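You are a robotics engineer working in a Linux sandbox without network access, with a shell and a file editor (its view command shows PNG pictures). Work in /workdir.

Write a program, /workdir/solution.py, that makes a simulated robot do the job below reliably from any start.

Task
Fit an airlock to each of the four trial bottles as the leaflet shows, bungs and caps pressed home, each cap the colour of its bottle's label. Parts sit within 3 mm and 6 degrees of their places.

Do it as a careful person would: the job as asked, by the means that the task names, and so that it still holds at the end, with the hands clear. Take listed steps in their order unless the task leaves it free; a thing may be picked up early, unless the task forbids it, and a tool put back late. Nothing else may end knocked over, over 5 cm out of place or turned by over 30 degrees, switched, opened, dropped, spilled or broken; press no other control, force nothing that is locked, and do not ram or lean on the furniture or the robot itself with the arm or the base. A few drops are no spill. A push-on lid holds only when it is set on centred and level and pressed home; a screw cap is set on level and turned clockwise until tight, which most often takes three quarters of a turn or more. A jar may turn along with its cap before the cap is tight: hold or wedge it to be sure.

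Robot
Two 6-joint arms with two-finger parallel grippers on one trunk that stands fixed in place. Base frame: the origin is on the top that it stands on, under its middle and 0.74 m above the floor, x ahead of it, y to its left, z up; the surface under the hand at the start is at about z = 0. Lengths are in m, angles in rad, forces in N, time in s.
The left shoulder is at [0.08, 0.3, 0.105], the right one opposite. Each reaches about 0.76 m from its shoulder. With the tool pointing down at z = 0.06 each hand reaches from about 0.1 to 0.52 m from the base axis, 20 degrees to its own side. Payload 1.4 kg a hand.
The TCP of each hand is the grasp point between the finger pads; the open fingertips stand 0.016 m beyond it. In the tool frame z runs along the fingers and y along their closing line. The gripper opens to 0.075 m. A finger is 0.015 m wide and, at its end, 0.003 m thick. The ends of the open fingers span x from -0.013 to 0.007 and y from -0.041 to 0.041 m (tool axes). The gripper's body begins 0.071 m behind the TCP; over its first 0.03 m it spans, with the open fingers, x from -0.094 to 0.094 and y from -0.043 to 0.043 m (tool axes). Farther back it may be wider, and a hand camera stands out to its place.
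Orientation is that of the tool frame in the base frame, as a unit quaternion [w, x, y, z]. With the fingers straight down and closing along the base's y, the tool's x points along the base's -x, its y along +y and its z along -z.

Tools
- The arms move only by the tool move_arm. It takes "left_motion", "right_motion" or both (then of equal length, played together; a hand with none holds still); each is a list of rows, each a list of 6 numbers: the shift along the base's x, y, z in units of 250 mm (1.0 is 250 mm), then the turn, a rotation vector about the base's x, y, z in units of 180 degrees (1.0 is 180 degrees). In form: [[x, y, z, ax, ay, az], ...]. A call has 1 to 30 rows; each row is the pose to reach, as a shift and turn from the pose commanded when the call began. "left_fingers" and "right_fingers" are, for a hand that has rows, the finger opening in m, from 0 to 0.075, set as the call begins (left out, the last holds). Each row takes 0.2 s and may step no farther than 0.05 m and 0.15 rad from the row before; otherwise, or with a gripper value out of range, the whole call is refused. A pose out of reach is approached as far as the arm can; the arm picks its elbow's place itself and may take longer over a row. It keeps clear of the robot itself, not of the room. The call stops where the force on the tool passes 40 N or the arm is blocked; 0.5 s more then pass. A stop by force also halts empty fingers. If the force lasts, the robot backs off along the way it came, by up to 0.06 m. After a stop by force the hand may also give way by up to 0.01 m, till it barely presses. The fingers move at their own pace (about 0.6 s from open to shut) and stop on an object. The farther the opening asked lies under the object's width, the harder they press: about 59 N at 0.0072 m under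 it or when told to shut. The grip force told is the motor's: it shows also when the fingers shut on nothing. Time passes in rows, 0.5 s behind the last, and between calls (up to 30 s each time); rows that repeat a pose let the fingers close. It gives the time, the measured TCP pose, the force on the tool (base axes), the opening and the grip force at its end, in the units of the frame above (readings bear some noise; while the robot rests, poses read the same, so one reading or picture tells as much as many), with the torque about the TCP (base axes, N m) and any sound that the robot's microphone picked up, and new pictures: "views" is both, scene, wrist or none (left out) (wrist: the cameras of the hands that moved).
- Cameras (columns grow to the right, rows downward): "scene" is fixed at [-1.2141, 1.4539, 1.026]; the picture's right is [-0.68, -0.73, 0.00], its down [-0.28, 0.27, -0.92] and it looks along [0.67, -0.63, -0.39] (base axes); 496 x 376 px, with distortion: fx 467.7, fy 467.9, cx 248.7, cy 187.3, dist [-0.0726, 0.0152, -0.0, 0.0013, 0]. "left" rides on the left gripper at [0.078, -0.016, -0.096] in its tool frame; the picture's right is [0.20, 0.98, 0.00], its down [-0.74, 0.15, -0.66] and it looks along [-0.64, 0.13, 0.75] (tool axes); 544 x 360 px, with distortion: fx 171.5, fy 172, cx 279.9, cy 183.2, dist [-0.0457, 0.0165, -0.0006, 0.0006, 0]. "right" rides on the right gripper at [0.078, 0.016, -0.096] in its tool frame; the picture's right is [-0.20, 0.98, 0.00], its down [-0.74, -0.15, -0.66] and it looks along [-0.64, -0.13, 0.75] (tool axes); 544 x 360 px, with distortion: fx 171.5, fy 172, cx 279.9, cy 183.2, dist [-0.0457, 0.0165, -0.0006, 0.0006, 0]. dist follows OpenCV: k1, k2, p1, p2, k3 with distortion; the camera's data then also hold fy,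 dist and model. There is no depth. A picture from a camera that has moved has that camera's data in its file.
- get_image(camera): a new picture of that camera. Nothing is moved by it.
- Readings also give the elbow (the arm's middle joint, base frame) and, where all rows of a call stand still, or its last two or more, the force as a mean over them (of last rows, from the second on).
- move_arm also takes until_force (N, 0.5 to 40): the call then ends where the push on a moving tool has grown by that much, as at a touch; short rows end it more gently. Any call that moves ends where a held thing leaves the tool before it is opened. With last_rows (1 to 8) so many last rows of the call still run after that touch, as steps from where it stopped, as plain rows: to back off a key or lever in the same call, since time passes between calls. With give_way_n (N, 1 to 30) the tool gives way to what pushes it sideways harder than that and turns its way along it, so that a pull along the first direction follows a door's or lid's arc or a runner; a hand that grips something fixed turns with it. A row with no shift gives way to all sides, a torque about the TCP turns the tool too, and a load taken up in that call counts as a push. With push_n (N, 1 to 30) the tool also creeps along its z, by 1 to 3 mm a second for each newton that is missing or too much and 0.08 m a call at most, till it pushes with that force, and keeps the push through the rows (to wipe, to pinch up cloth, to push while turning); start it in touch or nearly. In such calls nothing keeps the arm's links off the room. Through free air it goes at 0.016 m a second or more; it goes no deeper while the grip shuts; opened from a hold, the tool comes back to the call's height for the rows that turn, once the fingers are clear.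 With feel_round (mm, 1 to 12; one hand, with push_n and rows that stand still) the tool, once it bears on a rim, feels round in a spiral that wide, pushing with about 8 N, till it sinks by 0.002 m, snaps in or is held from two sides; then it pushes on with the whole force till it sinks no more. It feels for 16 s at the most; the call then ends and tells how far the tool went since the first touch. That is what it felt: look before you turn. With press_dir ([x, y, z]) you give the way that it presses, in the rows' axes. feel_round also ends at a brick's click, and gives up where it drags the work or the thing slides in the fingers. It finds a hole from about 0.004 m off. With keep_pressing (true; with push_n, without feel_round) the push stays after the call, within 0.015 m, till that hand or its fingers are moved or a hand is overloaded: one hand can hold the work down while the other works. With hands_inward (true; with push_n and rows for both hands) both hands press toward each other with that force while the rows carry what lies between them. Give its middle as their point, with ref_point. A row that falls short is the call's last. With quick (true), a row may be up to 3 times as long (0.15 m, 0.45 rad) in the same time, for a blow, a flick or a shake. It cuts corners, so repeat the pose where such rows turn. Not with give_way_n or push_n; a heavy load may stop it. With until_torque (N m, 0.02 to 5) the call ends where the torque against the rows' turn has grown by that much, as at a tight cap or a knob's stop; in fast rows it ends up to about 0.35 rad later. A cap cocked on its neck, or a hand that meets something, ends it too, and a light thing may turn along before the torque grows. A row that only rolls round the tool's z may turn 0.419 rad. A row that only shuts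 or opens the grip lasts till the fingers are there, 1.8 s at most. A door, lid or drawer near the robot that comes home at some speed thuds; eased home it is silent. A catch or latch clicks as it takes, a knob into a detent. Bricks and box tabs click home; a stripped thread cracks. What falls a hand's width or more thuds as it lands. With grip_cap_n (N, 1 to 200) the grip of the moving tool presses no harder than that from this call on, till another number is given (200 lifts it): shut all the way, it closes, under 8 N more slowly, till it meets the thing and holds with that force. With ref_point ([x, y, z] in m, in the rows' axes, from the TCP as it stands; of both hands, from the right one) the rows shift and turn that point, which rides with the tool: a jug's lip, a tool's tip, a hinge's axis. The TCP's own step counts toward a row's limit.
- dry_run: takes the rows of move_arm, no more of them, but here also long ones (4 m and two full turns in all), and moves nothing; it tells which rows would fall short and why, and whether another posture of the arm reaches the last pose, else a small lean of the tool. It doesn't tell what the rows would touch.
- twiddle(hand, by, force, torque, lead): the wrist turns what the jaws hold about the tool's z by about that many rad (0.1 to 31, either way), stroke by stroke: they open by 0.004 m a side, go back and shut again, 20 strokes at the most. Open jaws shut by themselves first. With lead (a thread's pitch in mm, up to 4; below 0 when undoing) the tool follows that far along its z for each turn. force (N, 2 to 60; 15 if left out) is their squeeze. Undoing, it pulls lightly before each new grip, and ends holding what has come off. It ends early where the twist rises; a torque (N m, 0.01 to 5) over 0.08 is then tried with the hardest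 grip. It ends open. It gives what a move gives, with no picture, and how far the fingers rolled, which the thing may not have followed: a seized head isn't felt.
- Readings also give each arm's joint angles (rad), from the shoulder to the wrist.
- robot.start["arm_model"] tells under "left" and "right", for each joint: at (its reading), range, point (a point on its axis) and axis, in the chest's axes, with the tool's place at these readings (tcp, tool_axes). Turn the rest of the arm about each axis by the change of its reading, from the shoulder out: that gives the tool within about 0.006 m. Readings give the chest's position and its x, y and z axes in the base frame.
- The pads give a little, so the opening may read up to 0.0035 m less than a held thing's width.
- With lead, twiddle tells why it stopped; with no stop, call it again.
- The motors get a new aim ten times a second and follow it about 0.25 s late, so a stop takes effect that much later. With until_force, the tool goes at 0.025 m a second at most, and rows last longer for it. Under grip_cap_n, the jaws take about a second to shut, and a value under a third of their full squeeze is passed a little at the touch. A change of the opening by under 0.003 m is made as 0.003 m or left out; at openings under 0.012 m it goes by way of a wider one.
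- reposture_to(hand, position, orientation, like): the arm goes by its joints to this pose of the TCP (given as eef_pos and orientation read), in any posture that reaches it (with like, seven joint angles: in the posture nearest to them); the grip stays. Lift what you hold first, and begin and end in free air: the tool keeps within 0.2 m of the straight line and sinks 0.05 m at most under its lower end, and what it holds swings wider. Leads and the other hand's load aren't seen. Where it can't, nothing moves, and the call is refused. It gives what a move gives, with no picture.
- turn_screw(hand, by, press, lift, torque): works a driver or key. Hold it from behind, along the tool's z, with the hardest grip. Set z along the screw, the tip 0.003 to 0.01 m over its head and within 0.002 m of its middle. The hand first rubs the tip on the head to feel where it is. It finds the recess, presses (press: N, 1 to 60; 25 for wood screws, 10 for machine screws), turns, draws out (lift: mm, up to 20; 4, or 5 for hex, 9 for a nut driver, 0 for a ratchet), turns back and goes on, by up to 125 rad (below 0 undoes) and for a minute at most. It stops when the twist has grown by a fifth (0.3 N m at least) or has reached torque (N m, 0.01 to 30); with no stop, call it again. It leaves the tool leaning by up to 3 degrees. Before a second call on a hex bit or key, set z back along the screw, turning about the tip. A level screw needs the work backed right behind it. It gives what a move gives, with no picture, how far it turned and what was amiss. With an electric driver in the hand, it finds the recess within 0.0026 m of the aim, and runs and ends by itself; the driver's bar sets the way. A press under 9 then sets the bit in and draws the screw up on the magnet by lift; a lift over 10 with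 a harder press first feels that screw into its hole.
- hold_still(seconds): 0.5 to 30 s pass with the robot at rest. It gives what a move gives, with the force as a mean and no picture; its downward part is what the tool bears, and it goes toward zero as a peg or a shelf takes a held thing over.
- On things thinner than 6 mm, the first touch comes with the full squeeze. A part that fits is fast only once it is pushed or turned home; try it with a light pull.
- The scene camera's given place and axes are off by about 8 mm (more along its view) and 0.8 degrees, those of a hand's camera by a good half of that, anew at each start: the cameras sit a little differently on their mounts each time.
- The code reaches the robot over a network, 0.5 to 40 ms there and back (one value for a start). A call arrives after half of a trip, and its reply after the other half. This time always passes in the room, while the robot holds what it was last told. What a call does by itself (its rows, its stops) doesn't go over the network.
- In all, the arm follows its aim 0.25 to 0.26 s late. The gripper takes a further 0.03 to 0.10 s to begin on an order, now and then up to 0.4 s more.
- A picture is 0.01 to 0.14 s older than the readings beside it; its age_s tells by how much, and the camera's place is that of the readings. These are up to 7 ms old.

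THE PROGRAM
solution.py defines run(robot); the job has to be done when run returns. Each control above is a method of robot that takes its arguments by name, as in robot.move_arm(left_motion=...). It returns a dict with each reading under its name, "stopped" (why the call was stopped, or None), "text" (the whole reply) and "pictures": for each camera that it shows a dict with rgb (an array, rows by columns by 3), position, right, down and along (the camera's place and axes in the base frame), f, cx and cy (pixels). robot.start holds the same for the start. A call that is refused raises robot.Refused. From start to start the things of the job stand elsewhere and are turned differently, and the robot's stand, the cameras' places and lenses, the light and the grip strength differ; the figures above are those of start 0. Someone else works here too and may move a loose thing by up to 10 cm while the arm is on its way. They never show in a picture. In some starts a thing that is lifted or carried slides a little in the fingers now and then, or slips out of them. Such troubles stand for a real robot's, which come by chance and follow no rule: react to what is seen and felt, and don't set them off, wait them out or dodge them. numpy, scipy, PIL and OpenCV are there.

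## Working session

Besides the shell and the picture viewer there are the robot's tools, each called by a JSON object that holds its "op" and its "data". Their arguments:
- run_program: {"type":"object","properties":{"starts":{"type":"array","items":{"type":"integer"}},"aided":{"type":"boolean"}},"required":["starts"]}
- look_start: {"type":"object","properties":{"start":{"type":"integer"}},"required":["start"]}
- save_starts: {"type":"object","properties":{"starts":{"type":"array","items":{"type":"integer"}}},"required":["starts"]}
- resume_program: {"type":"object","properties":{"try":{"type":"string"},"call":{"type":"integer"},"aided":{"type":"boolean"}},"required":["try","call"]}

Start 0 reads:
time: 0.0
left_eef_pos: [0.3962, 0.2969, 0.1167]
left_orientation: [-0.009, 0.0, 1.0, -0.002]
left_wrist_force: [0.7, -0.2, -0.6]
left_torque: [0.0, -0.01, 0.0]
left_gripper_width: 0.0751
left_gripper_force: 0.2
left_joint angles: [0.007, 0.44, 0.0, 1.323, 1.396, 1.567, 0.007]
left_elbow: [0.192, 0.299, 0.3438]
right_eef_pos: [0.3965, -0.2967, 0.1218]
right_orientation: [-0.013, 0.0, 1.0, 0.002]
right_wrist_force: [-1.2, 0.1, 0.6]
right_torque: [-0.01, -0.01, -0.02]
right_gripper_width: 0.0751
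right_gripper_force: 0.0
right_joint angles: [0.007, 0.452, 0.0, 1.286, 1.429, 1.566, 0.007]
right_elbow: [0.1949, -0.299, 0.343]
chest position: [0.0001, 0.0001, 0.1052]
chest axes: [[1.0, 0.0, 0.0], [0.0, 1.0, 0.0], [0.0, 0.0, 1.0]]
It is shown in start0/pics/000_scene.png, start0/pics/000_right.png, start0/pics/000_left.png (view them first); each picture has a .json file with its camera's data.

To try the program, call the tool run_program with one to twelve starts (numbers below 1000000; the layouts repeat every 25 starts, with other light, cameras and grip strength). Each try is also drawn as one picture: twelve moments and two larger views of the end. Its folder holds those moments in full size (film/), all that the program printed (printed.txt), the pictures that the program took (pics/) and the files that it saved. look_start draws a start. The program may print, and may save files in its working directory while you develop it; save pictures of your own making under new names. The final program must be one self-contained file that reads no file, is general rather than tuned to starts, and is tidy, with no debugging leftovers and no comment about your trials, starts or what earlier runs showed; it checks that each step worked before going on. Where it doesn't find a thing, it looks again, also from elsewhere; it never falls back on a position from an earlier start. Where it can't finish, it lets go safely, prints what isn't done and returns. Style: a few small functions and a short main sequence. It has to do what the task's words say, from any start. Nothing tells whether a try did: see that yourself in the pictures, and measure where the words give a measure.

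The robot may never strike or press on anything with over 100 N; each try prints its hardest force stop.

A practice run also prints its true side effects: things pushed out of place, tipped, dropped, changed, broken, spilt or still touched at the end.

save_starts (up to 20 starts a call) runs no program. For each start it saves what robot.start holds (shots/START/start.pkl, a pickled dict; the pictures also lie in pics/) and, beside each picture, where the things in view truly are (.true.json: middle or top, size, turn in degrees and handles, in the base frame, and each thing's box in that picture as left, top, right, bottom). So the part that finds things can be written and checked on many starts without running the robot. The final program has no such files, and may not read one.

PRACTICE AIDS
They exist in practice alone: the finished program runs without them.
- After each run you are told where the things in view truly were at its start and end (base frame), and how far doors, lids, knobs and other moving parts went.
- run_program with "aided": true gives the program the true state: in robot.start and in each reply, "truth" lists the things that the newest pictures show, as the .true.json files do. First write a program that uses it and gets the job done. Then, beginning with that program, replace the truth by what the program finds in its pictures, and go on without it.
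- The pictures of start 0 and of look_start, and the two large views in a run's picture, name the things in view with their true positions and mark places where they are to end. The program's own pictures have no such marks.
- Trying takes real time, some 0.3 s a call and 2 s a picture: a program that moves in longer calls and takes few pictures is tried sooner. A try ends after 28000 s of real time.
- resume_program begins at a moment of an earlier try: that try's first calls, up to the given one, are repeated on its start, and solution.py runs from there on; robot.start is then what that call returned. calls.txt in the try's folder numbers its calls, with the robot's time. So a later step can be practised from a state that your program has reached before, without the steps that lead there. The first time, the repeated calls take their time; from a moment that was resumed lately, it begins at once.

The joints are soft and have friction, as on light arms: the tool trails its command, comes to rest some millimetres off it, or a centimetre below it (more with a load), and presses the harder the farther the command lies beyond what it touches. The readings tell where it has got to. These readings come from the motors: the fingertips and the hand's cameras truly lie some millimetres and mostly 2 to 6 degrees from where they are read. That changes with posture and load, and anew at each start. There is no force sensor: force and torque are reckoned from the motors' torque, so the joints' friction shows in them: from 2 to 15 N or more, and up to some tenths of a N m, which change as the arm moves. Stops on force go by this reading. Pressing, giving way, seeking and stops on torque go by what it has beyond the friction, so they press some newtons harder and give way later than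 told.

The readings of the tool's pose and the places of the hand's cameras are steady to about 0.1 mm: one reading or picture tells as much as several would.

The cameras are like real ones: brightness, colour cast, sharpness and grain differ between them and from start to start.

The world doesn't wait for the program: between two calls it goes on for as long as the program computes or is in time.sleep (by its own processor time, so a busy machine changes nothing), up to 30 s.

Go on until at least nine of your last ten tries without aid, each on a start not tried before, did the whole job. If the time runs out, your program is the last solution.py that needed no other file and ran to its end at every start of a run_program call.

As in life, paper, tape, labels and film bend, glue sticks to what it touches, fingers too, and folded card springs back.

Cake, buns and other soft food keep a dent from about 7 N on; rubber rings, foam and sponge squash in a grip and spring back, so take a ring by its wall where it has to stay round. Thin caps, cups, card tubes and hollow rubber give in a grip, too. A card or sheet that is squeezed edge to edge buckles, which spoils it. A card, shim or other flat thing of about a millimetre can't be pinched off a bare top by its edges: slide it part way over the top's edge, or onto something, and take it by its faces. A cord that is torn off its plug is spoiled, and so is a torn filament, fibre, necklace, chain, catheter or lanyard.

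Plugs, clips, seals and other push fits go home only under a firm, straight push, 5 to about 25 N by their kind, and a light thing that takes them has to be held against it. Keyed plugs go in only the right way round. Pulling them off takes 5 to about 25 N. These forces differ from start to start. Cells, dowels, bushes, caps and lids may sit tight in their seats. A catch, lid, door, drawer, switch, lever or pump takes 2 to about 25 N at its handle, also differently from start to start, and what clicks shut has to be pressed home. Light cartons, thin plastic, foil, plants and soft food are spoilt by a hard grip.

```bash
cd /workdir; ls -laR . | head -50; cat start0/pics/*.json; nproc; free -g; python3 -c "import cv2, scipy, numpy; print(cv2.__version__, scipy.__version__, numpy.__version__)"
```

```text
.:
total 16
drwxr-xr-x  4 agent agent 4096 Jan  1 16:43 .
drwxr-xr-x 22 root  root  4096 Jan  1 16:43 ..
drwxr-xr-x  2 agent agent 4096 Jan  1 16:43 pics
drwxr-xr-x  3 agent agent 4096 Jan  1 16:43 start0

./pics:
total 8
drwxr-xr-x 2 agent agent 4096 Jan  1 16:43 .
drwxr-xr-x 4 agent agent 4096 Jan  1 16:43 ..

./start0:
total 12
drwxr-xr-x 3 agent agent 4096 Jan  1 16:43 .
drwxr-xr-x 4 agent agent 4096 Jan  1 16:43 ..
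drwxr-xr-x 2 agent agent 4096 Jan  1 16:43 pics

./start0/pics:
total 860
drwxr-xr-x 2 agent agent   4096 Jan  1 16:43 .
drwxr-xr-x 3 agent agent   4096 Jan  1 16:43 ..
-rw-r--r-- 1 agent agent    276 Jan  1  1970 000_left.json
-rw-r--r-- 1 agent agent 301000 Jan  1  1970 000_left.png
-rw-r--r-- 1 agent agent    278 Jan  1  1970 000_right.json
-rw-r--r-- 1 agent agent 295901 Jan  1  1970 000_right.png
-rw-r--r-- 1 agent agent    275 Jan  1  1970 000_scene.json
-rw-r--r-- 1 agent agent 254490 Jan  1  1970 000_scene.png
{"position": [0.3191, 0.2802, 0.215], "right": [-0.2044, 0.9789, 0.0003], "down": [0.7494, 0.1563, 0.6434], "along": [0.6298, 0.1317, -0.7655], "f": 171.5, "cx": 279.9, "cy": 183.2, "fy": 172.0, "dist": [-0.0457, 0.0165, -0.0006, 0.0006, 0], "model": "radial", "age_s": 0.022}{"position": [0.3204, -0.2809, 0.22], "right": [0.2017, 0.9795, -0.0012], "down": [0.7551, -0.1548, 0.6371], "along": [0.6238, -0.1294, -0.7708], "f": 171.5, "cx": 279.9, "cy": 183.2, "fy": 172.0, "dist": [-0.0457, 0.0165, -0.0006, 0.0006, 0], "model": "radial", "age_s": 0.041}{"position": [-1.2141, 1.4539, 1.026], "right": [-0.6838, -0.7297, 0.0], "down": [-0.2847, 0.2668, -0.9208], "along": [0.6718, -0.6296, -0.3901], "f": 467.7, "cx": 248.7, "cy": 187.3, "fy": 467.9, "dist": [-0.0726, 0.0152, -0.0, 0.0013, 0], "model": "radial", "age_s": 0.025}2
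               total        used        free      shared  buff/cache   available
Mem:               3           0           3           0           0           3
Swap:              0           0           0
4.12.0 1.16.1 2.3.5
```

View /workdir/start0/pics/000_scene.png

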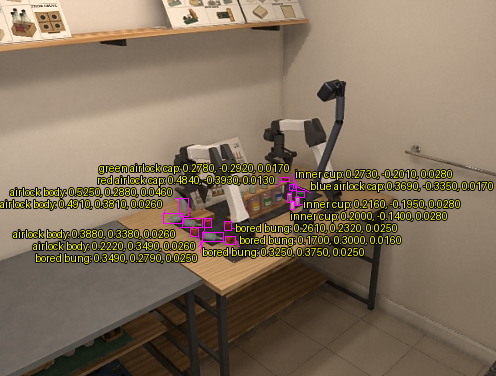

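View /workdir/start0/pics/000_right.png

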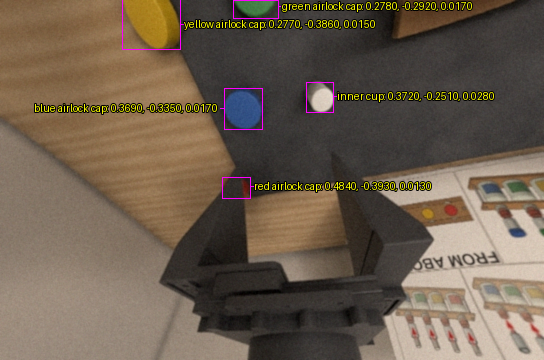

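View /workdir/start0/pics/000_left.png

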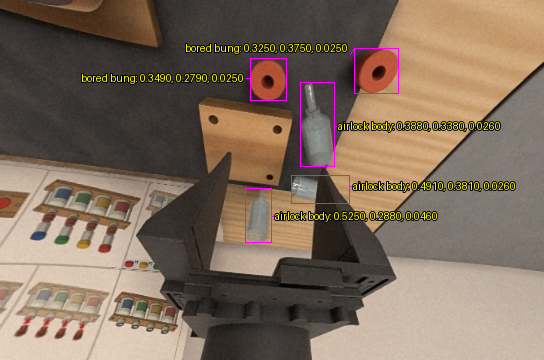

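{"op": "save_starts", "data": {"starts": [0,1,2,3,4,5,6,7,8,9,10,11,12,13,14,15,16,17,18,19]}}

```text
shots/0: start.pkl, pics/000_scene.true.json, pics/000_right.true.json, pics/000_left.true.json
shots/1: start.pkl, pics/000_scene.true.json, pics/000_right.true.json, pics/000_left.true.json
shots/2: start.pkl, pics/000_scene.true.json, pics/000_right.true.json, pics/000_left.true.json
shots/3: start.pkl, pics/000_scene.true.json, pics/000_right.true.json, pics/000_left.true.json
shots/4: start.pkl, pics/000_scene.true.json, pics/000_right.true.json, pics/000_left.true.json
shots/5: start.pkl, pics/000_scene.true.json, pics/000_right.true.json, pics/000_left.true.json
shots/6: start.pkl, pics/000_scene.true.json, pics/000_right.true.json, pics/000_left.true.json
shots/7: start.pkl, pics/000_scene.true.json, pics/000_right.true.json, pics/000_left.true.json
shots/8: start.pkl, pics/000_scene.true.json, pics/000_right.true.json, pics/000_left.true.json
shots/9: start.pkl, pics/000_scene.true.json, pics/000_right.true.json, pics/000_left.true.json
shots/10: start.pkl, pics/000_scene.true.json, pics/000_right.true.json, pics/000_left.true.json
shots/11: start.pkl, pics/000_scene.true.json, pics/000_right.true.json, pics/000_left.true.json
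shots/12: start.pkl, pics/000_scene.true.json, pics/000_right.true.json, pics/000_left.true.json
shots/13: start.pkl, pics/000_scene.true.json, pics/000_right.true.json, pics/000_left.true.json
shots/14: start.pkl, pics/000_scene.true.json, pics/000_right.true.json, pics/000_left.true.json
shots/15: start.pkl, pics/000_scene.true.json, pics/000_right.true.json, pics/000_left.true.json
shots/16: start.pkl, pics/000_scene.true.json, pics/000_right.true.json, pics/000_left.true.json
shots/17: start.pkl, pics/000_scene.true.json, pics/000_right.true.json, pics/000_left.true.json
shots/18: start.pkl, pics/000_scene.true.json, pics/000_right.true.json, pics/000_left.true.json
shots/19: start.pkl, pics/000_scene.true.json, pics/000_right.true.json, pics/000_left.true.json
```

{"op": "look_start", "data": {"start": 1}}

```text
time: 0.0
left_eef_pos: [0.3966, 0.2963, 0.1174]
left_orientation: [-0.006, 0.0, 1.0, -0.003]
left_wrist_force: [0.3, -1.3, 1.0]
left_torque: [0.02, -0.01, 0.01]
left_gripper_width: 0.075
left_gripper_force: 0.1
left_joint angles: [0.007, 0.438, 0.0, 1.323, 1.395, 1.566, 0.007]
left_elbow: [0.1921, 0.2991, 0.3438]
right_eef_pos: [0.3964, -0.2972, 0.1217]
right_orientation: [-0.013, -0.007, 1.0, 0.003]
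right_wrist_force: [-0.8, 0.5, -0.5]
right_torque: [-0.03, -0.01, 0.0]
right_gripper_width: 0.075
right_gripper_force: 0.0
right_joint angles: [0.007, 0.45, 0.0, 1.288, 1.429, 1.566, -0.007]
right_elbow: [0.1951, -0.299, 0.3429]
chest position: [0.0, -0.0, 0.105]
chest axes: [[1.0, 0.0, 0.0], [0.0, 1.0, 0.0], [0.0, 0.0, 1.0]]
pictures: runs/002_start1/pics/000_scene.png, runs/002_start1/pics/000_right.png, runs/002_start1/pics/000_left.png
```

```bash
cd /workdir; ls . shots/0 shots/0/pics; for c in scene left right; do python3 -c "
import json,sys
d=json.load(open('shots/0/pics/000_$c.true.json'))
print(type(d))
for x in (d if isinstance(d,list) else d.items()): print(x)
"; done; python3 -c "
import pickle
d=pickle.load(open('shots/0/start.pkl','rb'))
for k,v in d.items():
    if k=='pictures':
        for c,p in v.items(): print(c,{a:(b if a!='rgb' else b.shape) for a,b in p.items()})
    else: print(k,v)
"
```

```text
.:
pics
runs
shots
start0

shots/0:
pics
start.pkl

shots/0/pics:
000_left.json
000_left.png
000_left.true.json
000_right.json
000_right.png
000_right.true.json
000_scene.json
000_scene.png
000_scene.true.json
<class 'dict'>
('time_s', 0.0)
('things', [{'name': 'airlock body', 'centre': [0.222, 0.349, 0.026], 'size': [0.034, 0.034, 0.092], 'yaw': 114.0, 'tilt': 90, 'foot_top_z': [0.009, 0.043], 'box': [202, 232, 223, 241]}, {'name': 'inner cup', 'centre': [0.2, -0.14, 0.028], 'size': [0.022, 0.022, 0.038], 'yaw': -4.0, 'tilt': 0, 'foot_top_z': [0.009, 0.047], 'box': [290, 201, 294, 209]}, {'name': 'airlock body', 'centre': [0.388, 0.338, 0.026], 'size': [0.034, 0.034, 0.092], 'yaw': 116.0, 'tilt': 90, 'foot_top_z': [0.009, 0.043], 'box': [182, 218, 202, 227]}, {'name': 'inner cup', 'centre': [0.216, -0.195, 0.028], 'size': [0.022, 0.022, 0.038], 'yaw':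 38.0, 'tilt': 0, 'foot_top_z': [0.009, 0.047], 'box': [295, 197, 299, 205]}, {'name': 'airlock body', 'centre': [0.491, 0.381, 0.026], 'size': [0.034, 0.034, 0.092], 'yaw': -9.0, 'tilt': 90, 'foot_top_z': [0.009, 0.043], 'box': [163, 213, 183, 223]}, {'name': 'inner cup', 'centre': [0.372, -0.251, 0.028], 'size': [0.022, 0.022, 0.038], 'yaw': -95.0, 'tilt': 0, 'foot_top_z': [0.009, 0.047]}, {'name': 'airlock body', 'centre': [0.525, 0.288, 0.046], 'size': [0.034, 0.034, 0.092], 'yaw': -82.0, 'tilt': 0, 'foot_top_z': [0.0, 0.092], 'box': [179, 198, 188, 216]}, {'name': 'inner cup', 'centre': [0.273, -0.201, 0.028], 'size': [0.022, 0.022, 0.038], 'yaw': 163.0, 'tilt': 0, 'foot_top_z': [0.009, 0.047], 'box': [287, 193, 291, 202]}, {'name': 'bored bung', 'centre': [0.17, 0.3, 0.016], 'size': [0.033, 0.031, 0.031], 'yaw': -94.0, 'tilt': 90, 'foot_top_z': [-0.007, 0.038], 'box': [225, 236, 235, 244]}, {'name': 'red airlock cap', 'centre': [0.484, -0.393, 0.013], 'size': [0.041, 0.041, 0.015], 'yaw': -30.0, 'tilt': 17, 'foot_top_z': [-0.002, 0.028], 'box': [281, 177, 289, 181]}, {'name': 'bored bung', 'centre': [0.261, 0.232, 0.025], 'size': [0.033, 0.031, 0.031], 'yaw': 80.0, 'tilt': 0, 'foot_top_z': [0.009, 0.04], 'box': [224, 221, 231, 230]}, {'name': 'yellow airlock cap', 'centre': [0.277, -0.386, 0.015], 'size': [0.041, 0.041, 0.015], 'yaw': 110.0, 'tilt': 22, 'foot_top_z': [-0.002, 0.031]}, {'name': 'bored bung', 'centre': [0.325, 0.375, 0.025], 'size': [0.033, 0.031, 0.031], 'yaw': 72.0, 'tilt': 0, 'foot_top_z': [0.009, 0.04], 'box': [190, 227, 198, 236]}, {'name': 'green airlock cap', 'centre': [0.278, -0.292, 0.017], 'size': [0.041, 0.041, 0.015], 'yaw': -125.0, 'tilt': 0, 'foot_top_z': [0.009, 0.024], 'box': [296, 191, 304, 197]}, {'name': 'bored bung', 'centre': [0.349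, 0.279, 0.025], 'size': [0.033, 0.031, 0.031], 'yaw': 17.0, 'tilt': 0, 'foot_top_z': [0.009, 0.04], 'box': [204, 218, 211, 227]}, {'name': 'blue airlock cap', 'centre': [0.369, -0.335, 0.017], 'size': [0.041, 0.041, 0.015], 'yaw': -32.0, 'tilt': 0, 'foot_top_z': [0.009, 0.024], 'box': [289, 184, 296, 190]}])
<class 'dict'>
('time_s', 0.0)
('things', [{'name': 'airlock body', 'centre': [0.222, 0.349, 0.026], 'size': [0.034, 0.034, 0.092], 'yaw': 114.0, 'tilt': 90, 'foot_top_z': [0.009, 0.043]}, {'name': 'inner cup', 'centre': [0.2, -0.14, 0.028], 'size': [0.022, 0.022, 0.038], 'yaw': -4.0, 'tilt': 0, 'foot_top_z': [0.009, 0.047]}, {'name': 'airlock body', 'centre': [0.388, 0.338, 0.026], 'size': [0.034, 0.034, 0.092], 'yaw': 116.0, 'tilt': 90, 'foot_top_z': [0.009, 0.043], 'box': [300, 82, 334, 166]}, {'name': 'inner cup', 'centre': [0.216, -0.195, 0.028], 'size': [0.022, 0.022, 0.038], 'yaw': 38.0, 'tilt': 0, 'foot_top_z': [0.009, 0.047]}, {'name': 'airlock body', 'centre': [0.491, 0.381, 0.026], 'size': [0.034, 0.034, 0.092], 'yaw': -9.0, 'tilt': 90, 'foot_top_z': [0.009, 0.043], 'box': [291, 175, 349, 203]}, {'name': 'inner cup', 'centre': [0.372, -0.251, 0.028], 'size': [0.022, 0.022, 0.038], 'yaw': -95.0, 'tilt': 0, 'foot_top_z': [0.009, 0.047]}, {'name': 'airlock body', 'centre': [0.525, 0.288, 0.046], 'size': [0.034, 0.034, 0.092], 'yaw': -82.0, 'tilt': 0, 'foot_top_z': [0.0, 0.092], 'box': [245, 188, 271, 242]}, {'name': 'inner cup', 'centre': [0.273, -0.201, 0.028], 'size': [0.022, 0.022, 0.038], 'yaw': 163.0, 'tilt': 0, 'foot_top_z': [0.009, 0.047]}, {'name': 'bored bung', 'centre': [0.17, 0.3, 0.016], 'size': [0.033, 0.031, 0.031], 'yaw': -94.0, 'tilt': 90, 'foot_top_z': [-0.007, 0.038]}, {'name': 'red airlock cap', 'centre': [0.484, -0.393, 0.013], 'size': [0.041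, 0.041, 0.015], 'yaw': -30.0, 'tilt': 17, 'foot_top_z': [-0.002, 0.028]}, {'name': 'bored bung', 'centre': [0.261, 0.232, 0.025], 'size': [0.033, 0.031, 0.031], 'yaw': 80.0, 'tilt': 0, 'foot_top_z': [0.009, 0.04]}, {'name': 'yellow airlock cap', 'centre': [0.277, -0.386, 0.015], 'size': [0.041, 0.041, 0.015], 'yaw': 110.0, 'tilt': 22, 'foot_top_z': [-0.002, 0.031]}, {'name': 'bored bung', 'centre': [0.325, 0.375, 0.025], 'size': [0.033, 0.031, 0.031], 'yaw': 72.0, 'tilt': 0, 'foot_top_z': [0.009, 0.04], 'box': [354, 48, 398, 93]}, {'name': 'green airlock cap', 'centre': [0.278, -0.292, 0.017], 'size': [0.041, 0.041, 0.015], 'yaw': -125.0, 'tilt': 0, 'foot_top_z': [0.009, 0.024]}, {'name': 'bored bung', 'centre': [0.349, 0.279, 0.025], 'size': [0.033, 0.031, 0.031], 'yaw': 17.0, 'tilt': 0, 'foot_top_z': [0.009, 0.04], 'box': [250, 58, 286, 100]}, {'name': 'blue airlock cap', 'centre': [0.369, -0.335, 0.017], 'size': [0.041, 0.041, 0.015], 'yaw': -32.0, 'tilt': 0, 'foot_top_z': [0.009, 0.024]}])
<class 'dict'>
('time_s', 0.0)
('things', [{'name': 'airlock body', 'centre': [0.222, 0.349, 0.026], 'size': [0.034, 0.034, 0.092], 'yaw': 114.0, 'tilt': 90, 'foot_top_z': [0.009, 0.043]}, {'name': 'inner cup', 'centre': [0.2, -0.14, 0.028], 'size': [0.022, 0.022, 0.038], 'yaw': -4.0, 'tilt': 0, 'foot_top_z': [0.009, 0.047]}, {'name': 'airlock body', 'centre': [0.388, 0.338, 0.026], 'size': [0.034, 0.034, 0.092], 'yaw': 116.0, 'tilt': 90, 'foot_top_z': [0.009, 0.043]}, {'name': 'inner cup', 'centre': [0.216, -0.195, 0.028], 'size': [0.022, 0.022, 0.038], 'yaw': 38.0, 'tilt': 0, 'foot_top_z': [0.009, 0.047]}, {'name': 'airlock body', 'centre': [0.491, 0.381, 0.026], 'size': [0.034, 0.034, 0.092], 'yaw': -9.0, 'tilt': 90, 'foot_top_z': [0.009, 0.043]}, {'name': 'inner cup', 'centre':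 [0.372, -0.251, 0.028], 'size': [0.022, 0.022, 0.038], 'yaw': -95.0, 'tilt': 0, 'foot_top_z': [0.009, 0.047], 'box': [306, 82, 333, 112]}, {'name': 'airlock body', 'centre': [0.525, 0.288, 0.046], 'size': [0.034, 0.034, 0.092], 'yaw': -82.0, 'tilt': 0, 'foot_top_z': [0.0, 0.092]}, {'name': 'inner cup', 'centre': [0.273, -0.201, 0.028], 'size': [0.022, 0.022, 0.038], 'yaw': 163.0, 'tilt': 0, 'foot_top_z': [0.009, 0.047]}, {'name': 'bored bung', 'centre': [0.17, 0.3, 0.016], 'size': [0.033, 0.031, 0.031], 'yaw': -94.0, 'tilt': 90, 'foot_top_z': [-0.007, 0.038]}, {'name': 'red airlock cap', 'centre': [0.484, -0.393, 0.013], 'size': [0.041, 0.041, 0.015], 'yaw': -30.0, 'tilt': 17, 'foot_top_z': [-0.002, 0.028], 'box': [222, 177, 250, 198]}, {'name': 'bored bung', 'centre': [0.261, 0.232, 0.025], 'size': [0.033, 0.031, 0.031], 'yaw': 80.0, 'tilt': 0, 'foot_top_z': [0.009, 0.04]}, {'name': 'yellow airlock cap', 'centre': [0.277, -0.386, 0.015], 'size': [0.041, 0.041, 0.015], 'yaw': 110.0, 'tilt': 22, 'foot_top_z': [-0.002, 0.031], 'box': [122, -2, 180, 49]}, {'name': 'bored bung', 'centre': [0.325, 0.375, 0.025], 'size': [0.033, 0.031, 0.031], 'yaw': 72.0, 'tilt': 0, 'foot_top_z': [0.009, 0.04]}, {'name': 'green airlock cap', 'centre': [0.278, -0.292, 0.017], 'size': [0.041, 0.041, 0.015], 'yaw': -125.0, 'tilt': 0, 'foot_top_z': [0.009, 0.024], 'box': [233, 0, 278, 18]}, {'name': 'bored bung', 'centre': [0.349, 0.279, 0.025], 'size': [0.033, 0.031, 0.031], 'yaw': 17.0, 'tilt': 0, 'foot_top_z': [0.009, 0.04]}, {'name': 'blue airlock cap', 'centre': [0.369, -0.335, 0.017], 'size': [0.041, 0.041, 0.015], 'yaw': -32.0, 'tilt': 0, 'foot_top_z': [0.009, 0.024], 'box': [224, 88, 262, 129]}])
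stopped None
text time: 0.0
left_eef_pos: [0.3962, 0.2969, 0.1167]
left_orientation: [-0.009, 0.0, 1.0, -0.002]
left_wrist_force: [0.7, -0.2, -0.6]
left_torque: [0.0, -0.01, 0.0]
left_gripper_width: 0.0751
left_gripper_force: 0.2
left_joint angles: [0.007, 0.44, 0.0, 1.323, 1.396, 1.567, 0.007]
left_elbow: [0.192, 0.299, 0.3438]
right_eef_pos: [0.3965, -0.2967, 0.1218]
right_orientation: [-0.013, 0.0, 1.0, 0.002]
right_wrist_force: [-1.2, 0.1, 0.6]
right_torque: [-0.01, -0.01, -0.02]
right_gripper_width: 0.0751
right_gripper_force: 0.0
right_joint angles: [0.007, 0.452, 0.0, 1.286, 1.429, 1.566, 0.007]
right_elbow: [0.1949, -0.299, 0.343]
chest position: [0.0001, 0.0001, 0.1052]
chest axes: [[1.0, 0.0, 0.0], [0.0, 1.0, 0.0], [0.0, 0.0, 1.0]]
time 0.0
left_eef_pos [0.3962, 0.2969, 0.1167]
left_orientation [-0.009, 0.0, 1.0, -0.002]
left_wrist_force [0.7, -0.2, -0.6]
left_torque [0.0, -0.01, 0.0]
left_gripper_width 0.0751
left_gripper_force 0.2
left_joint angles [0.007, 0.44, 0.0, 1.323, 1.396, 1.567, 0.007]
left_elbow [0.192, 0.299, 0.3438]
right_eef_pos [0.3965, -0.2967, 0.1218]
right_orientation [-0.013, 0.0, 1.0, 0.002]
right_wrist_force [-1.2, 0.1, 0.6]
right_torque [-0.01, -0.01, -0.02]
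right_gripper_width 0.0751
right_gripper_force 0.0
right_joint angles [0.007, 0.452, 0.0, 1.286, 1.429, 1.566, 0.007]
right_elbow [0.1949, -0.299, 0.343]
chest position [0.0001, 0.0001, 0.1052]
chest axes [[1.0, 0.0, 0.0], [0.0, 1.0, 0.0], [0.0, 0.0, 1.0]]
scene {'position': array([-1.2141,  1.4539,  1.026 ]), 'right': array([-0.6838, -0.7297,  0.    ]), 'down': array([-0.2847,  0.2668, -0.9208]), 'along': array([ 0.6718, -0.6296, -0.3901]), 'f': 467.7, 'cx': 248.7, 'cy': 187.3, 'fy': 467.9, 'dist': array([-0.0726,  0.0152, -0.    ,  0.0013,  0.    ]), 'model': 'radial', 'age_s': 0.025, 'rgb': (376, 496, 3)}
right {'position': array([ 0.3204, -0.2809,  0.22  ]), 'right': array([ 0.2017,  0.9795, -0.0012]), 'down': array([ 0.7551, -0.1548,  0.6371]), 'along': array([ 0.6238, -0.1294, -0.7708]), 'f': 171.5, 'cx': 279.9, 'cy': 183.2, 'fy': 172.0, 'dist': array([-0.0457,  0.0165, -0.0006,  0.0006,  0.    ]), 'model': 'radial', 'age_s': 0.041, 'rgb': (360, 544, 3)}
left {'position': array([0.3191, 0.2802, 0.215 ]), 'right': array([-2.044e-01,  9.789e-01,  3.000e-04]), 'down': array([0.7494, 0.1563, 0.6434]), 'along': array([ 0.6298,  0.1317, -0.7655]), 'f': 171.5, 'cx': 279.9, 'cy': 183.2, 'fy': 172.0, 'dist': array([-0.0457,  0.0165, -0.0006,  0.0006,  0.    ]), 'model': 'radial', 'age_s': 0.022, 'rgb': (360, 544, 3)}
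arm_model {'left': {'at': [0.00698, 0.43965, 0.0, 1.32279, 1.39644, 1.56765, 0.0075], 'range': [[-2.58309, 3.01942], [-1.53589, 2.05949], [0.0, 0.0], [0.03491, 3.05433], [-1.53589, 1.53589], [0.03491, 3.10669], [-2.05949, 2.05949]], 'point': [[0.06, 0.3, -0.0409], [0.08, 0.2998, 0.0], [0.08, 0.2998, 0.0], [0.1924, 0.299, 0.2389], [0.4443, 0.2973, 0.2512], [0.4825, 0.297, 0.1765], [0.4424, 0.2972, 0.1419]], 'axis': [[0.0, 0.0, -1.0], [0.007, 1.0, 0.0], [0.0, 0.0, 0.0], [0.007, 1.0, 0.0], [0.007, 1.0, 0.0], [0.9998, -0.007, -0.0172], [0.0172, 0.0031, 0.9998]], 'slides': [False, False, False, False, False, False, False], 'tcp': [0.3962, 0.2968, 0.0117], 'tool_axes': [[-0.9999, -0.0004, 0.0172], [-0.0005, 1.0, -0.0031], [-0.0172, -0.0031, -0.9998]]}, 'right': {'at': [0.00716, 0.45169, 0.0, 1.28631, 1.42925, 1.56626, 0.00716], 'range': [[-2.58309, 3.01942], [-1.53589, 2.05949], [0.0, 0.0], [0.03491, 3.05433], [-1.53589, 1.53589], [0.03491, 3.10669], [-2.05949, 2.05949]], 'point': [[0.06, -0.3, -0.0409], [0.08, -0.2998, 0.0], [0.08, -0.2998, 0.0], [0.1952, -0.299, 0.2376], [0.4468, -0.2972, 0.2559], [0.4844, -0.297, 0.1809], [0.444, -0.2971, 0.1467]], 'axis': [[0.0, 0.0, 1.0], [-0.0071, 1.0, 0.0], [0.0, 0.0, 0.0], [-0.0071, 1.0, 0.0], [-0.0071, 1.0, 0.0], [-0.9996, -0.0071, 0.0256], [-0.0256, 0.0043, -0.9997]], 'slides': [False, False, False, False, False, False, False], 'tcp': [0.3967, -0.2966, 0.0168], 'tool_axes': [[-0.9997, 0.0, 0.0256], [0.0001, 1.0, 0.0043], [-0.0256, 0.0043, -0.9997]]}}
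```

View /workdir/runs/002_start1/pics/000_scene.png

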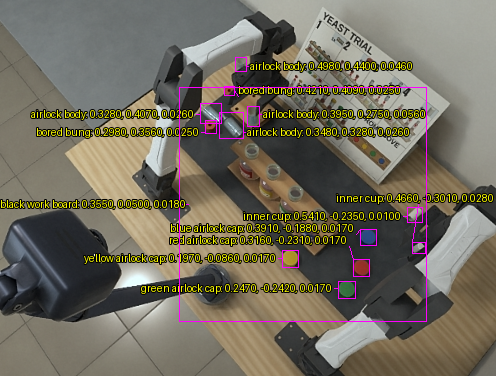

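View /workdir/runs/002_start1/pics/000_left.png

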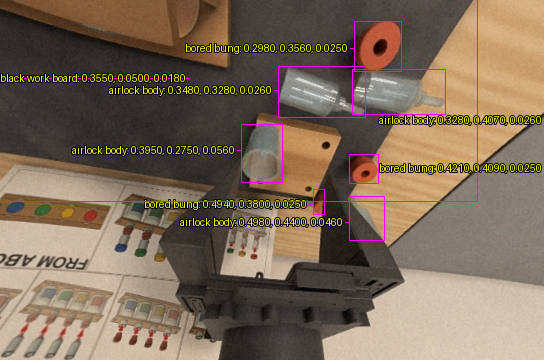

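View /workdir/runs/002_start1/pics/000_right.png

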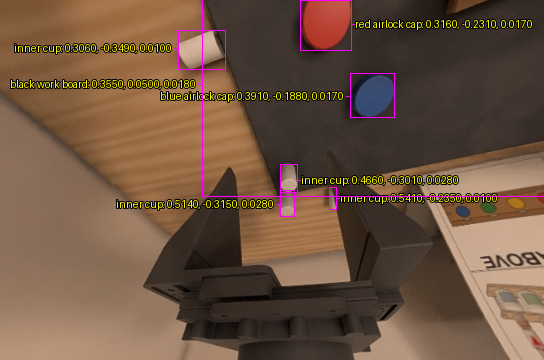

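```bash
cd /workdir; mkdir -p tmp; cat > tmp/mont.py <<'E'
import cv2, numpy as np, pickle
for part,rng in enumerate([range(0,9),range(9,18)]):
    ims=[]
    for s in rng:
        im=cv2.imread(f'shots/{s}/pics/000_scene.png'); 
        im=cv2.resize(im,(496,376))
        cv2.putText(im,str(s),(5,20),0,0.7,(0,255,255),2); ims.append(im)
    cv2.imwrite(f'tmp/scenes{part}.png',np.vstack([np.hstack(ims[i:i+3]) for i in range(0,9,3)]))
for s in range(20):
    d=pickle.load(open(f'shots/{s}/start.pkl','rb'))
    p=d['pictures']
    print(s,p['scene']['position'],p['scene']['rgb'].shape,p['scene']['f'],'|',p['left']['rgb'].shape,p['left']['f'],p['left']['position'],p['right']['f'],p['left']['dist'][:2],d['left_eef_pos'],d['chest position'])
E
python3 tmp/mont.py
```

```text
0 [-1.2141  1.4539  1.026 ] (376, 496, 3) 467.7 | (360, 544, 3) 171.5 [0.3191 0.2802 0.215 ] 171.5 [-0.0457  0.0165] [0.3962, 0.2969, 0.1167] [0.0001, 0.0001, 0.1052]
1 [-0.0335 -0.1845  1.0581] (376, 496, 3) 391.9 | (360, 544, 3) 171.5 [0.32   0.2807 0.215 ] 171.5 [-0.0457  0.0165] [0.3966, 0.2963, 0.1174] [0.0, -0.0, 0.105]
2 [-0.0813 -0.0009  0.6266] (376, 496, 3) 281.6 | (360, 544, 3) 171.5 [0.3199 0.2801 0.2166] 171.5 [-0.0457  0.0165] [0.3977, 0.2965, 0.1191] [-0.0, 0.0001, 0.1051]
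3 [-0.0883  0.0058  0.6195] (376, 496, 3) 239.6 | (360, 544, 3) 171.5 [0.3216 0.281  0.2139] 171.5 [-0.0457  0.0165] [0.3973, 0.2968, 0.1168] [-0.0, -0.0001, 0.1051]
4 [-0.1072 -0.4873  0.9549] (376, 496, 3) 422.1 | (360, 544, 3) 171.5 [0.3197 0.28   0.2146] 171.5 [-0.0457  0.0165] [0.3966, 0.2963, 0.117] [-0.0002, 0.0003, 0.105]
5 [-0.1456 -0.4863  0.9432] (376, 496, 3) 397.5 | (360, 544, 3) 171.5 [0.3193 0.2803 0.2149] 171.5 [-0.0457  0.0165] [0.3959, 0.2973, 0.1168] [-0.0001, 0.0001, 0.1049]
6 [-0.09    0.013   0.6188] (376, 496, 3) 268.7 | (360, 544, 3) 171.5 [0.3189 0.2809 0.2123] 171.5 [-0.0457  0.0165] [0.3972, 0.297, 0.1149] [0.0, 0.0, 0.105]
7 [-0.0743  0.0125  0.6374] (376, 496, 3) 207.7 | (360, 544, 3) 171.5 [0.3201 0.2811 0.2016] 171.5 [-0.0457  0.0165] [0.3979, 0.2973, 0.1038] [-0.0, -0.0, 0.105]
8 [-0.0833  0.0071  0.6247] (376, 496, 3) 272.4 | (360, 544, 3) 171.5 [0.3194 0.2809 0.2151] 171.5 [-0.0457  0.0165] [0.397, 0.2964, 0.1173] [0.0001, -0.0001, 0.1049]
9 [ 0.0896 -0.0474  1.0754] (376, 496, 3) 358.5 | (360, 544, 3) 171.5 [0.1633 0.4775 0.2139] 171.5 [-0.0457  0.0165] [0.2404, 0.4941, 0.117] [0.0001, -0.0001, 0.1049]
10 [-0.1942  0.611   1.191 ] (376, 496, 3) 467.7 | (360, 544, 3) 171.5 [0.3166 0.2802 0.2182] 171.5 [-0.0457  0.0165] [0.3925, 0.2969, 0.1191] [0.0001, 0.0, 0.105]
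11 [0.0118 0.6418 0.9509] (376, 496, 3) 407.0 | (360, 544, 3) 171.5 [0.32   0.2801 0.2197] 171.5 [-0.0457  0.0165] [0.3969, 0.2965, 0.1218] [-0.0003, -0.0, 0.105]
12 [-0.5392  0.9276  1.3646] (376, 496, 3) 467.7 | (360, 544, 3) 171.5 [0.3207 0.2813 0.2236] 171.5 [-0.0457  0.0165] [0.3974, 0.2964, 0.1261] [0.0001, -0.0, 0.1048]
13 [-0.2575  0.3075  1.4436] (376, 496, 3) 467.7 | (360, 544, 3) 171.5 [0.3203 0.2803 0.2097] 171.5 [-0.0457  0.0165] [0.3983, 0.2966, 0.1117] [0.0001, 0.0001, 0.1049]
14 [-0.0846  0.4658  0.9728] (376, 496, 3) 326.7 | (360, 544, 3) 171.5 [0.3201 0.2814 0.2149] 171.5 [-0.0457  0.0165] [0.3969, 0.2967, 0.117] [-0.0, -0.0, 0.1049]
15 [-0.2985  0.9062  1.4489] (376, 496, 3) 467.7 | (360, 544, 3) 171.5 [0.3202 0.2804 0.2154] 171.5 [-0.0457  0.0165] [0.3959, 0.2963, 0.117] [0.0001, 0.0001, 0.105]
16 [-0.0911  0.3862  1.4358] (376, 496, 3) 439.0 | (360, 544, 3) 171.5 [0.3198 0.2803 0.2164] 171.5 [-0.0457  0.0165] [0.3972, 0.2964, 0.1186] [-0.0, -0.0001, 0.105]
17 [-0.1362  0.2848  1.3809] (376, 496, 3) 467.7 | (360, 544, 3) 171.5 [0.3197 0.2811 0.2145] 171.5 [-0.0457  0.0165] [0.3973, 0.2964, 0.1165] [-0.0001, 0.0001, 0.105]
18 [-0.0866 -0.009   0.6215] (376, 496, 3) 227.2 | (360, 544, 3) 171.5 [0.3207 0.2804 0.215 ] 171.5 [-0.0457  0.0165] [0.3973, 0.2968, 0.1168] [0.0001, 0.0001, 0.105]
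19 [-0.0917 -0.0141  0.6174] (376, 496, 3) 226.0 | (360, 544, 3) 171.5 [0.3193 0.281  0.2162] 171.5 [-0.0457  0.0165] [0.3941, 0.2967, 0.1176] [-0.0, -0.0001, 0.1051]
```

View /workdir/tmp/scenes0.png

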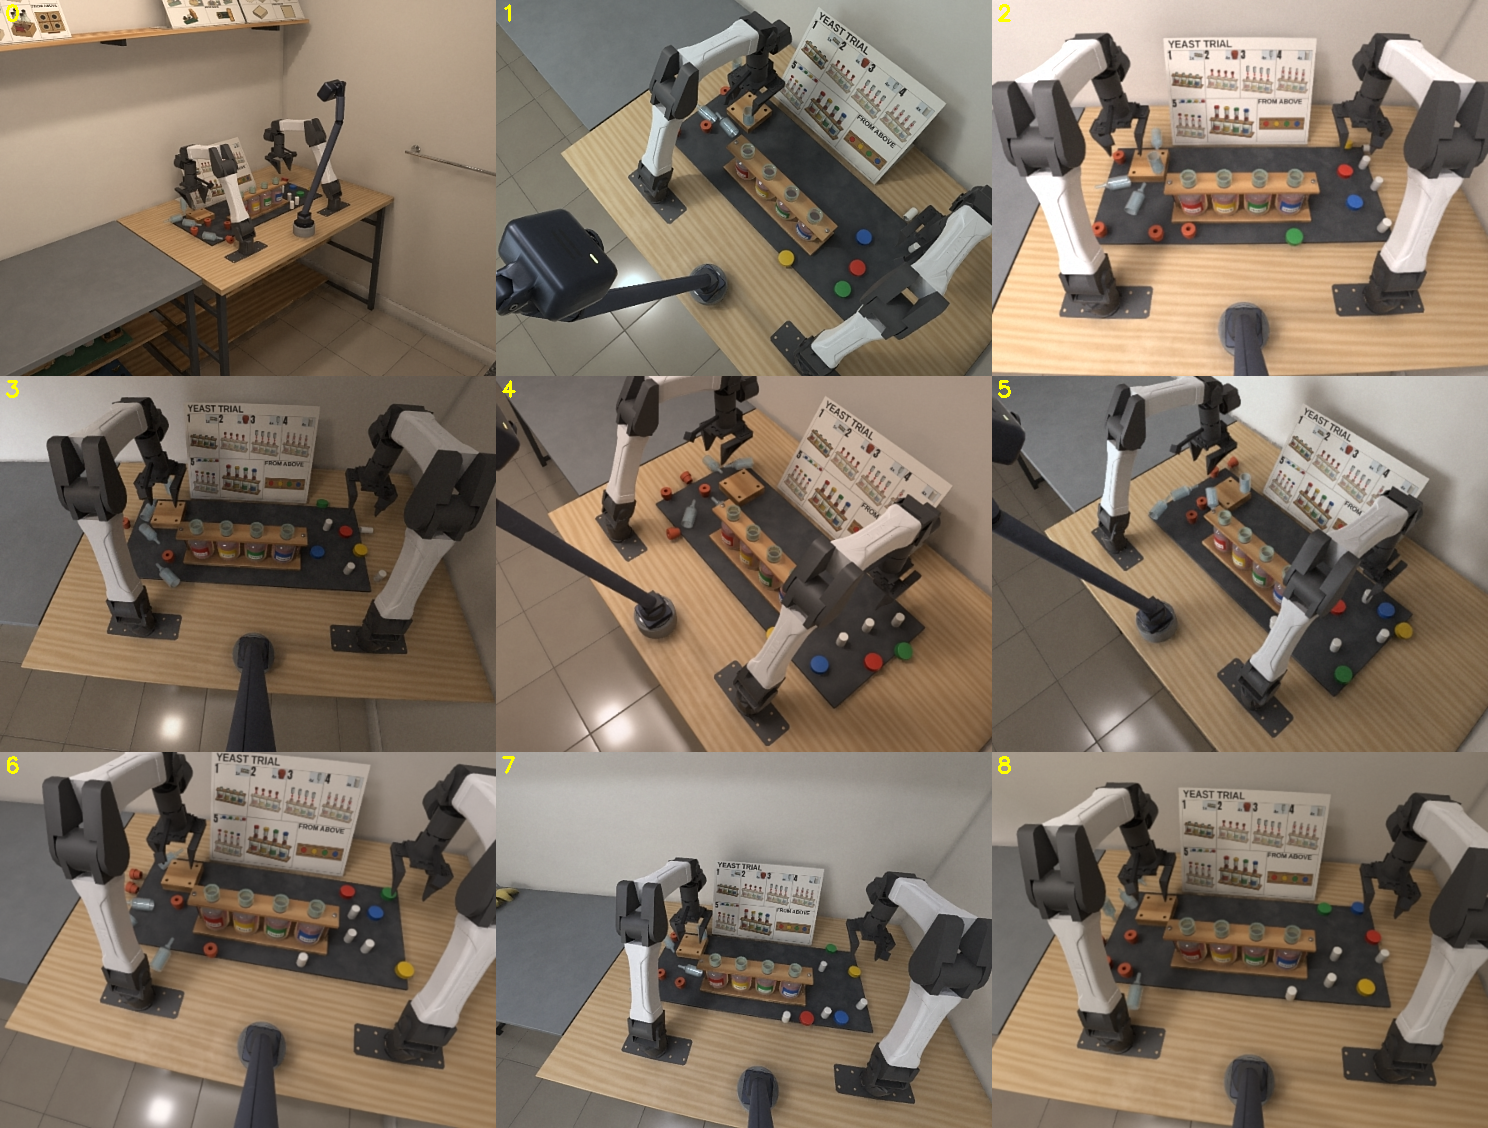

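View /workdir/tmp/scenes1.png

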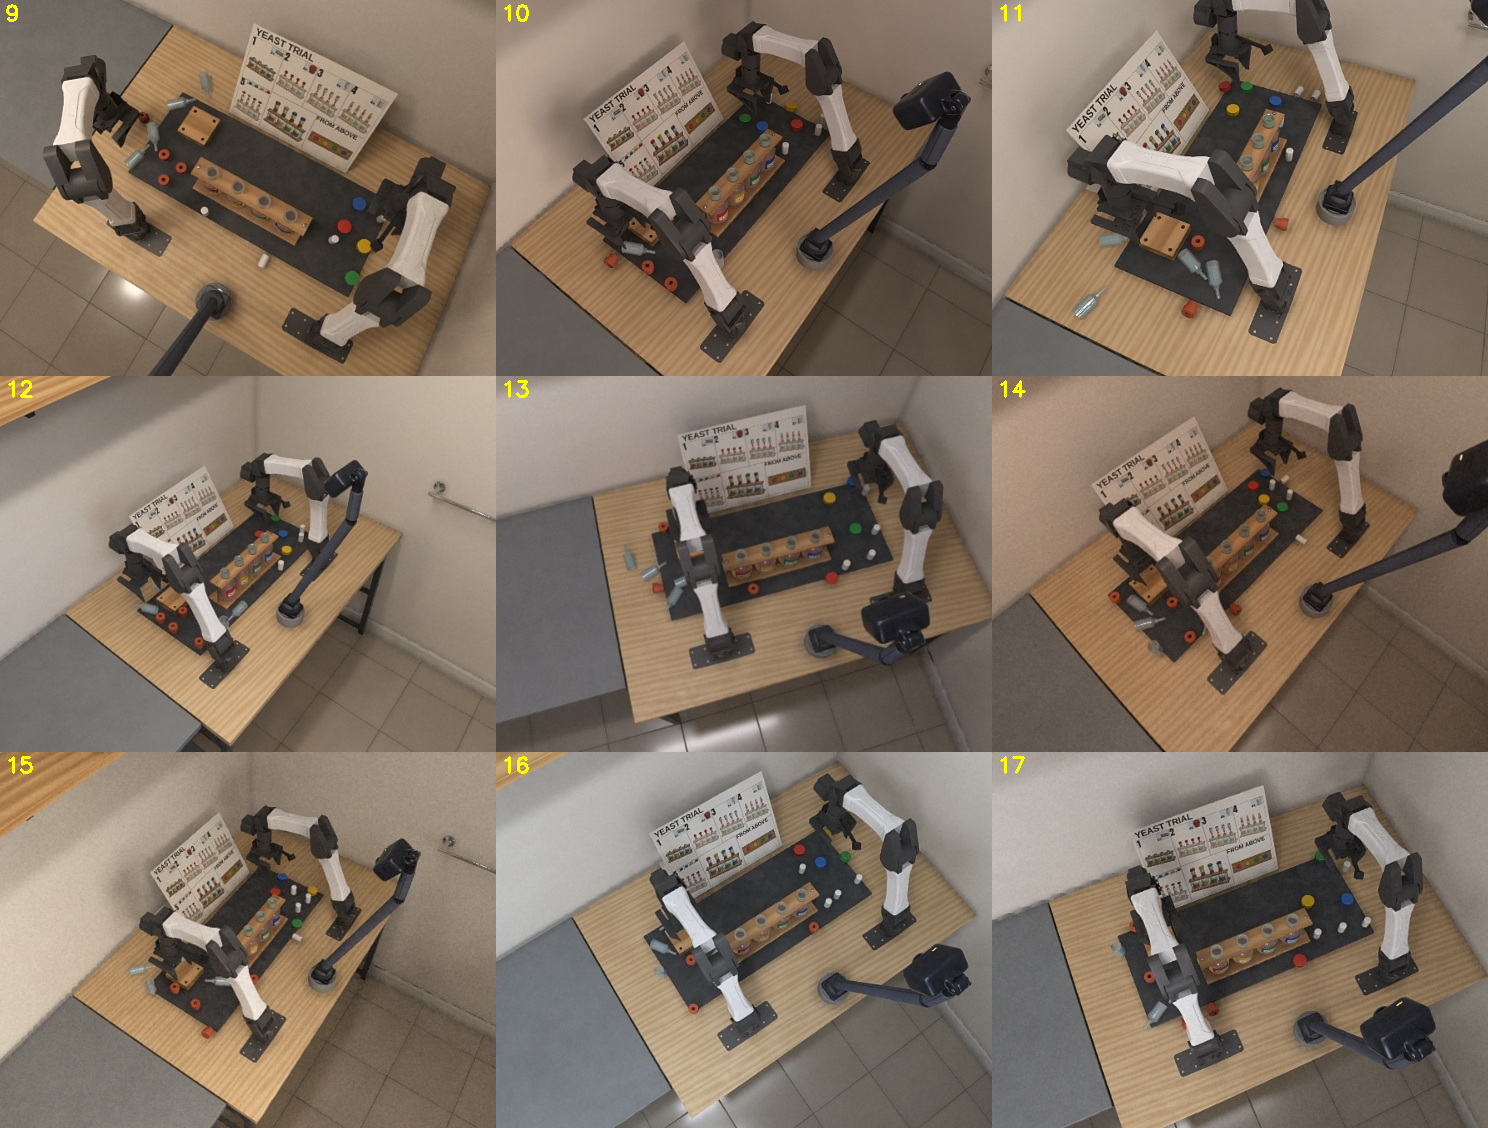

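{"op": "save_starts", "data": {"starts": [20,21,22,23,24,25,26,27,28,29,50,51]}}

```text
shots/20: start.pkl, pics/000_scene.true.json, pics/000_right.true.json, pics/000_left.true.json
shots/21: start.pkl, pics/000_scene.true.json, pics/000_right.true.json, pics/000_left.true.json
shots/22: start.pkl, pics/000_scene.true.json, pics/000_right.true.json, pics/000_left.true.json
shots/23: start.pkl, pics/000_scene.true.json, pics/000_right.true.json, pics/000_left.true.json
shots/24: start.pkl, pics/000_scene.true.json, pics/000_right.true.json, pics/000_left.true.json
shots/25: start.pkl, pics/000_scene.true.json, pics/000_right.true.json, pics/000_left.true.json
shots/26: start.pkl, pics/000_scene.true.json, pics/000_right.true.json, pics/000_left.true.json
shots/27: start.pkl, pics/000_scene.true.json, pics/000_right.true.json, pics/000_left.true.json
shots/28: start.pkl, pics/000_scene.true.json, pics/000_right.true.json, pics/000_left.true.json
shots/29: start.pkl, pics/000_scene.true.json, pics/000_right.true.json, pics/000_left.true.json
shots/50: start.pkl, pics/000_scene.true.json, pics/000_right.true.json, pics/000_left.true.json
shots/51: start.pkl, pics/000_scene.true.json, pics/000_right.true.json, pics/000_left.true.json
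```

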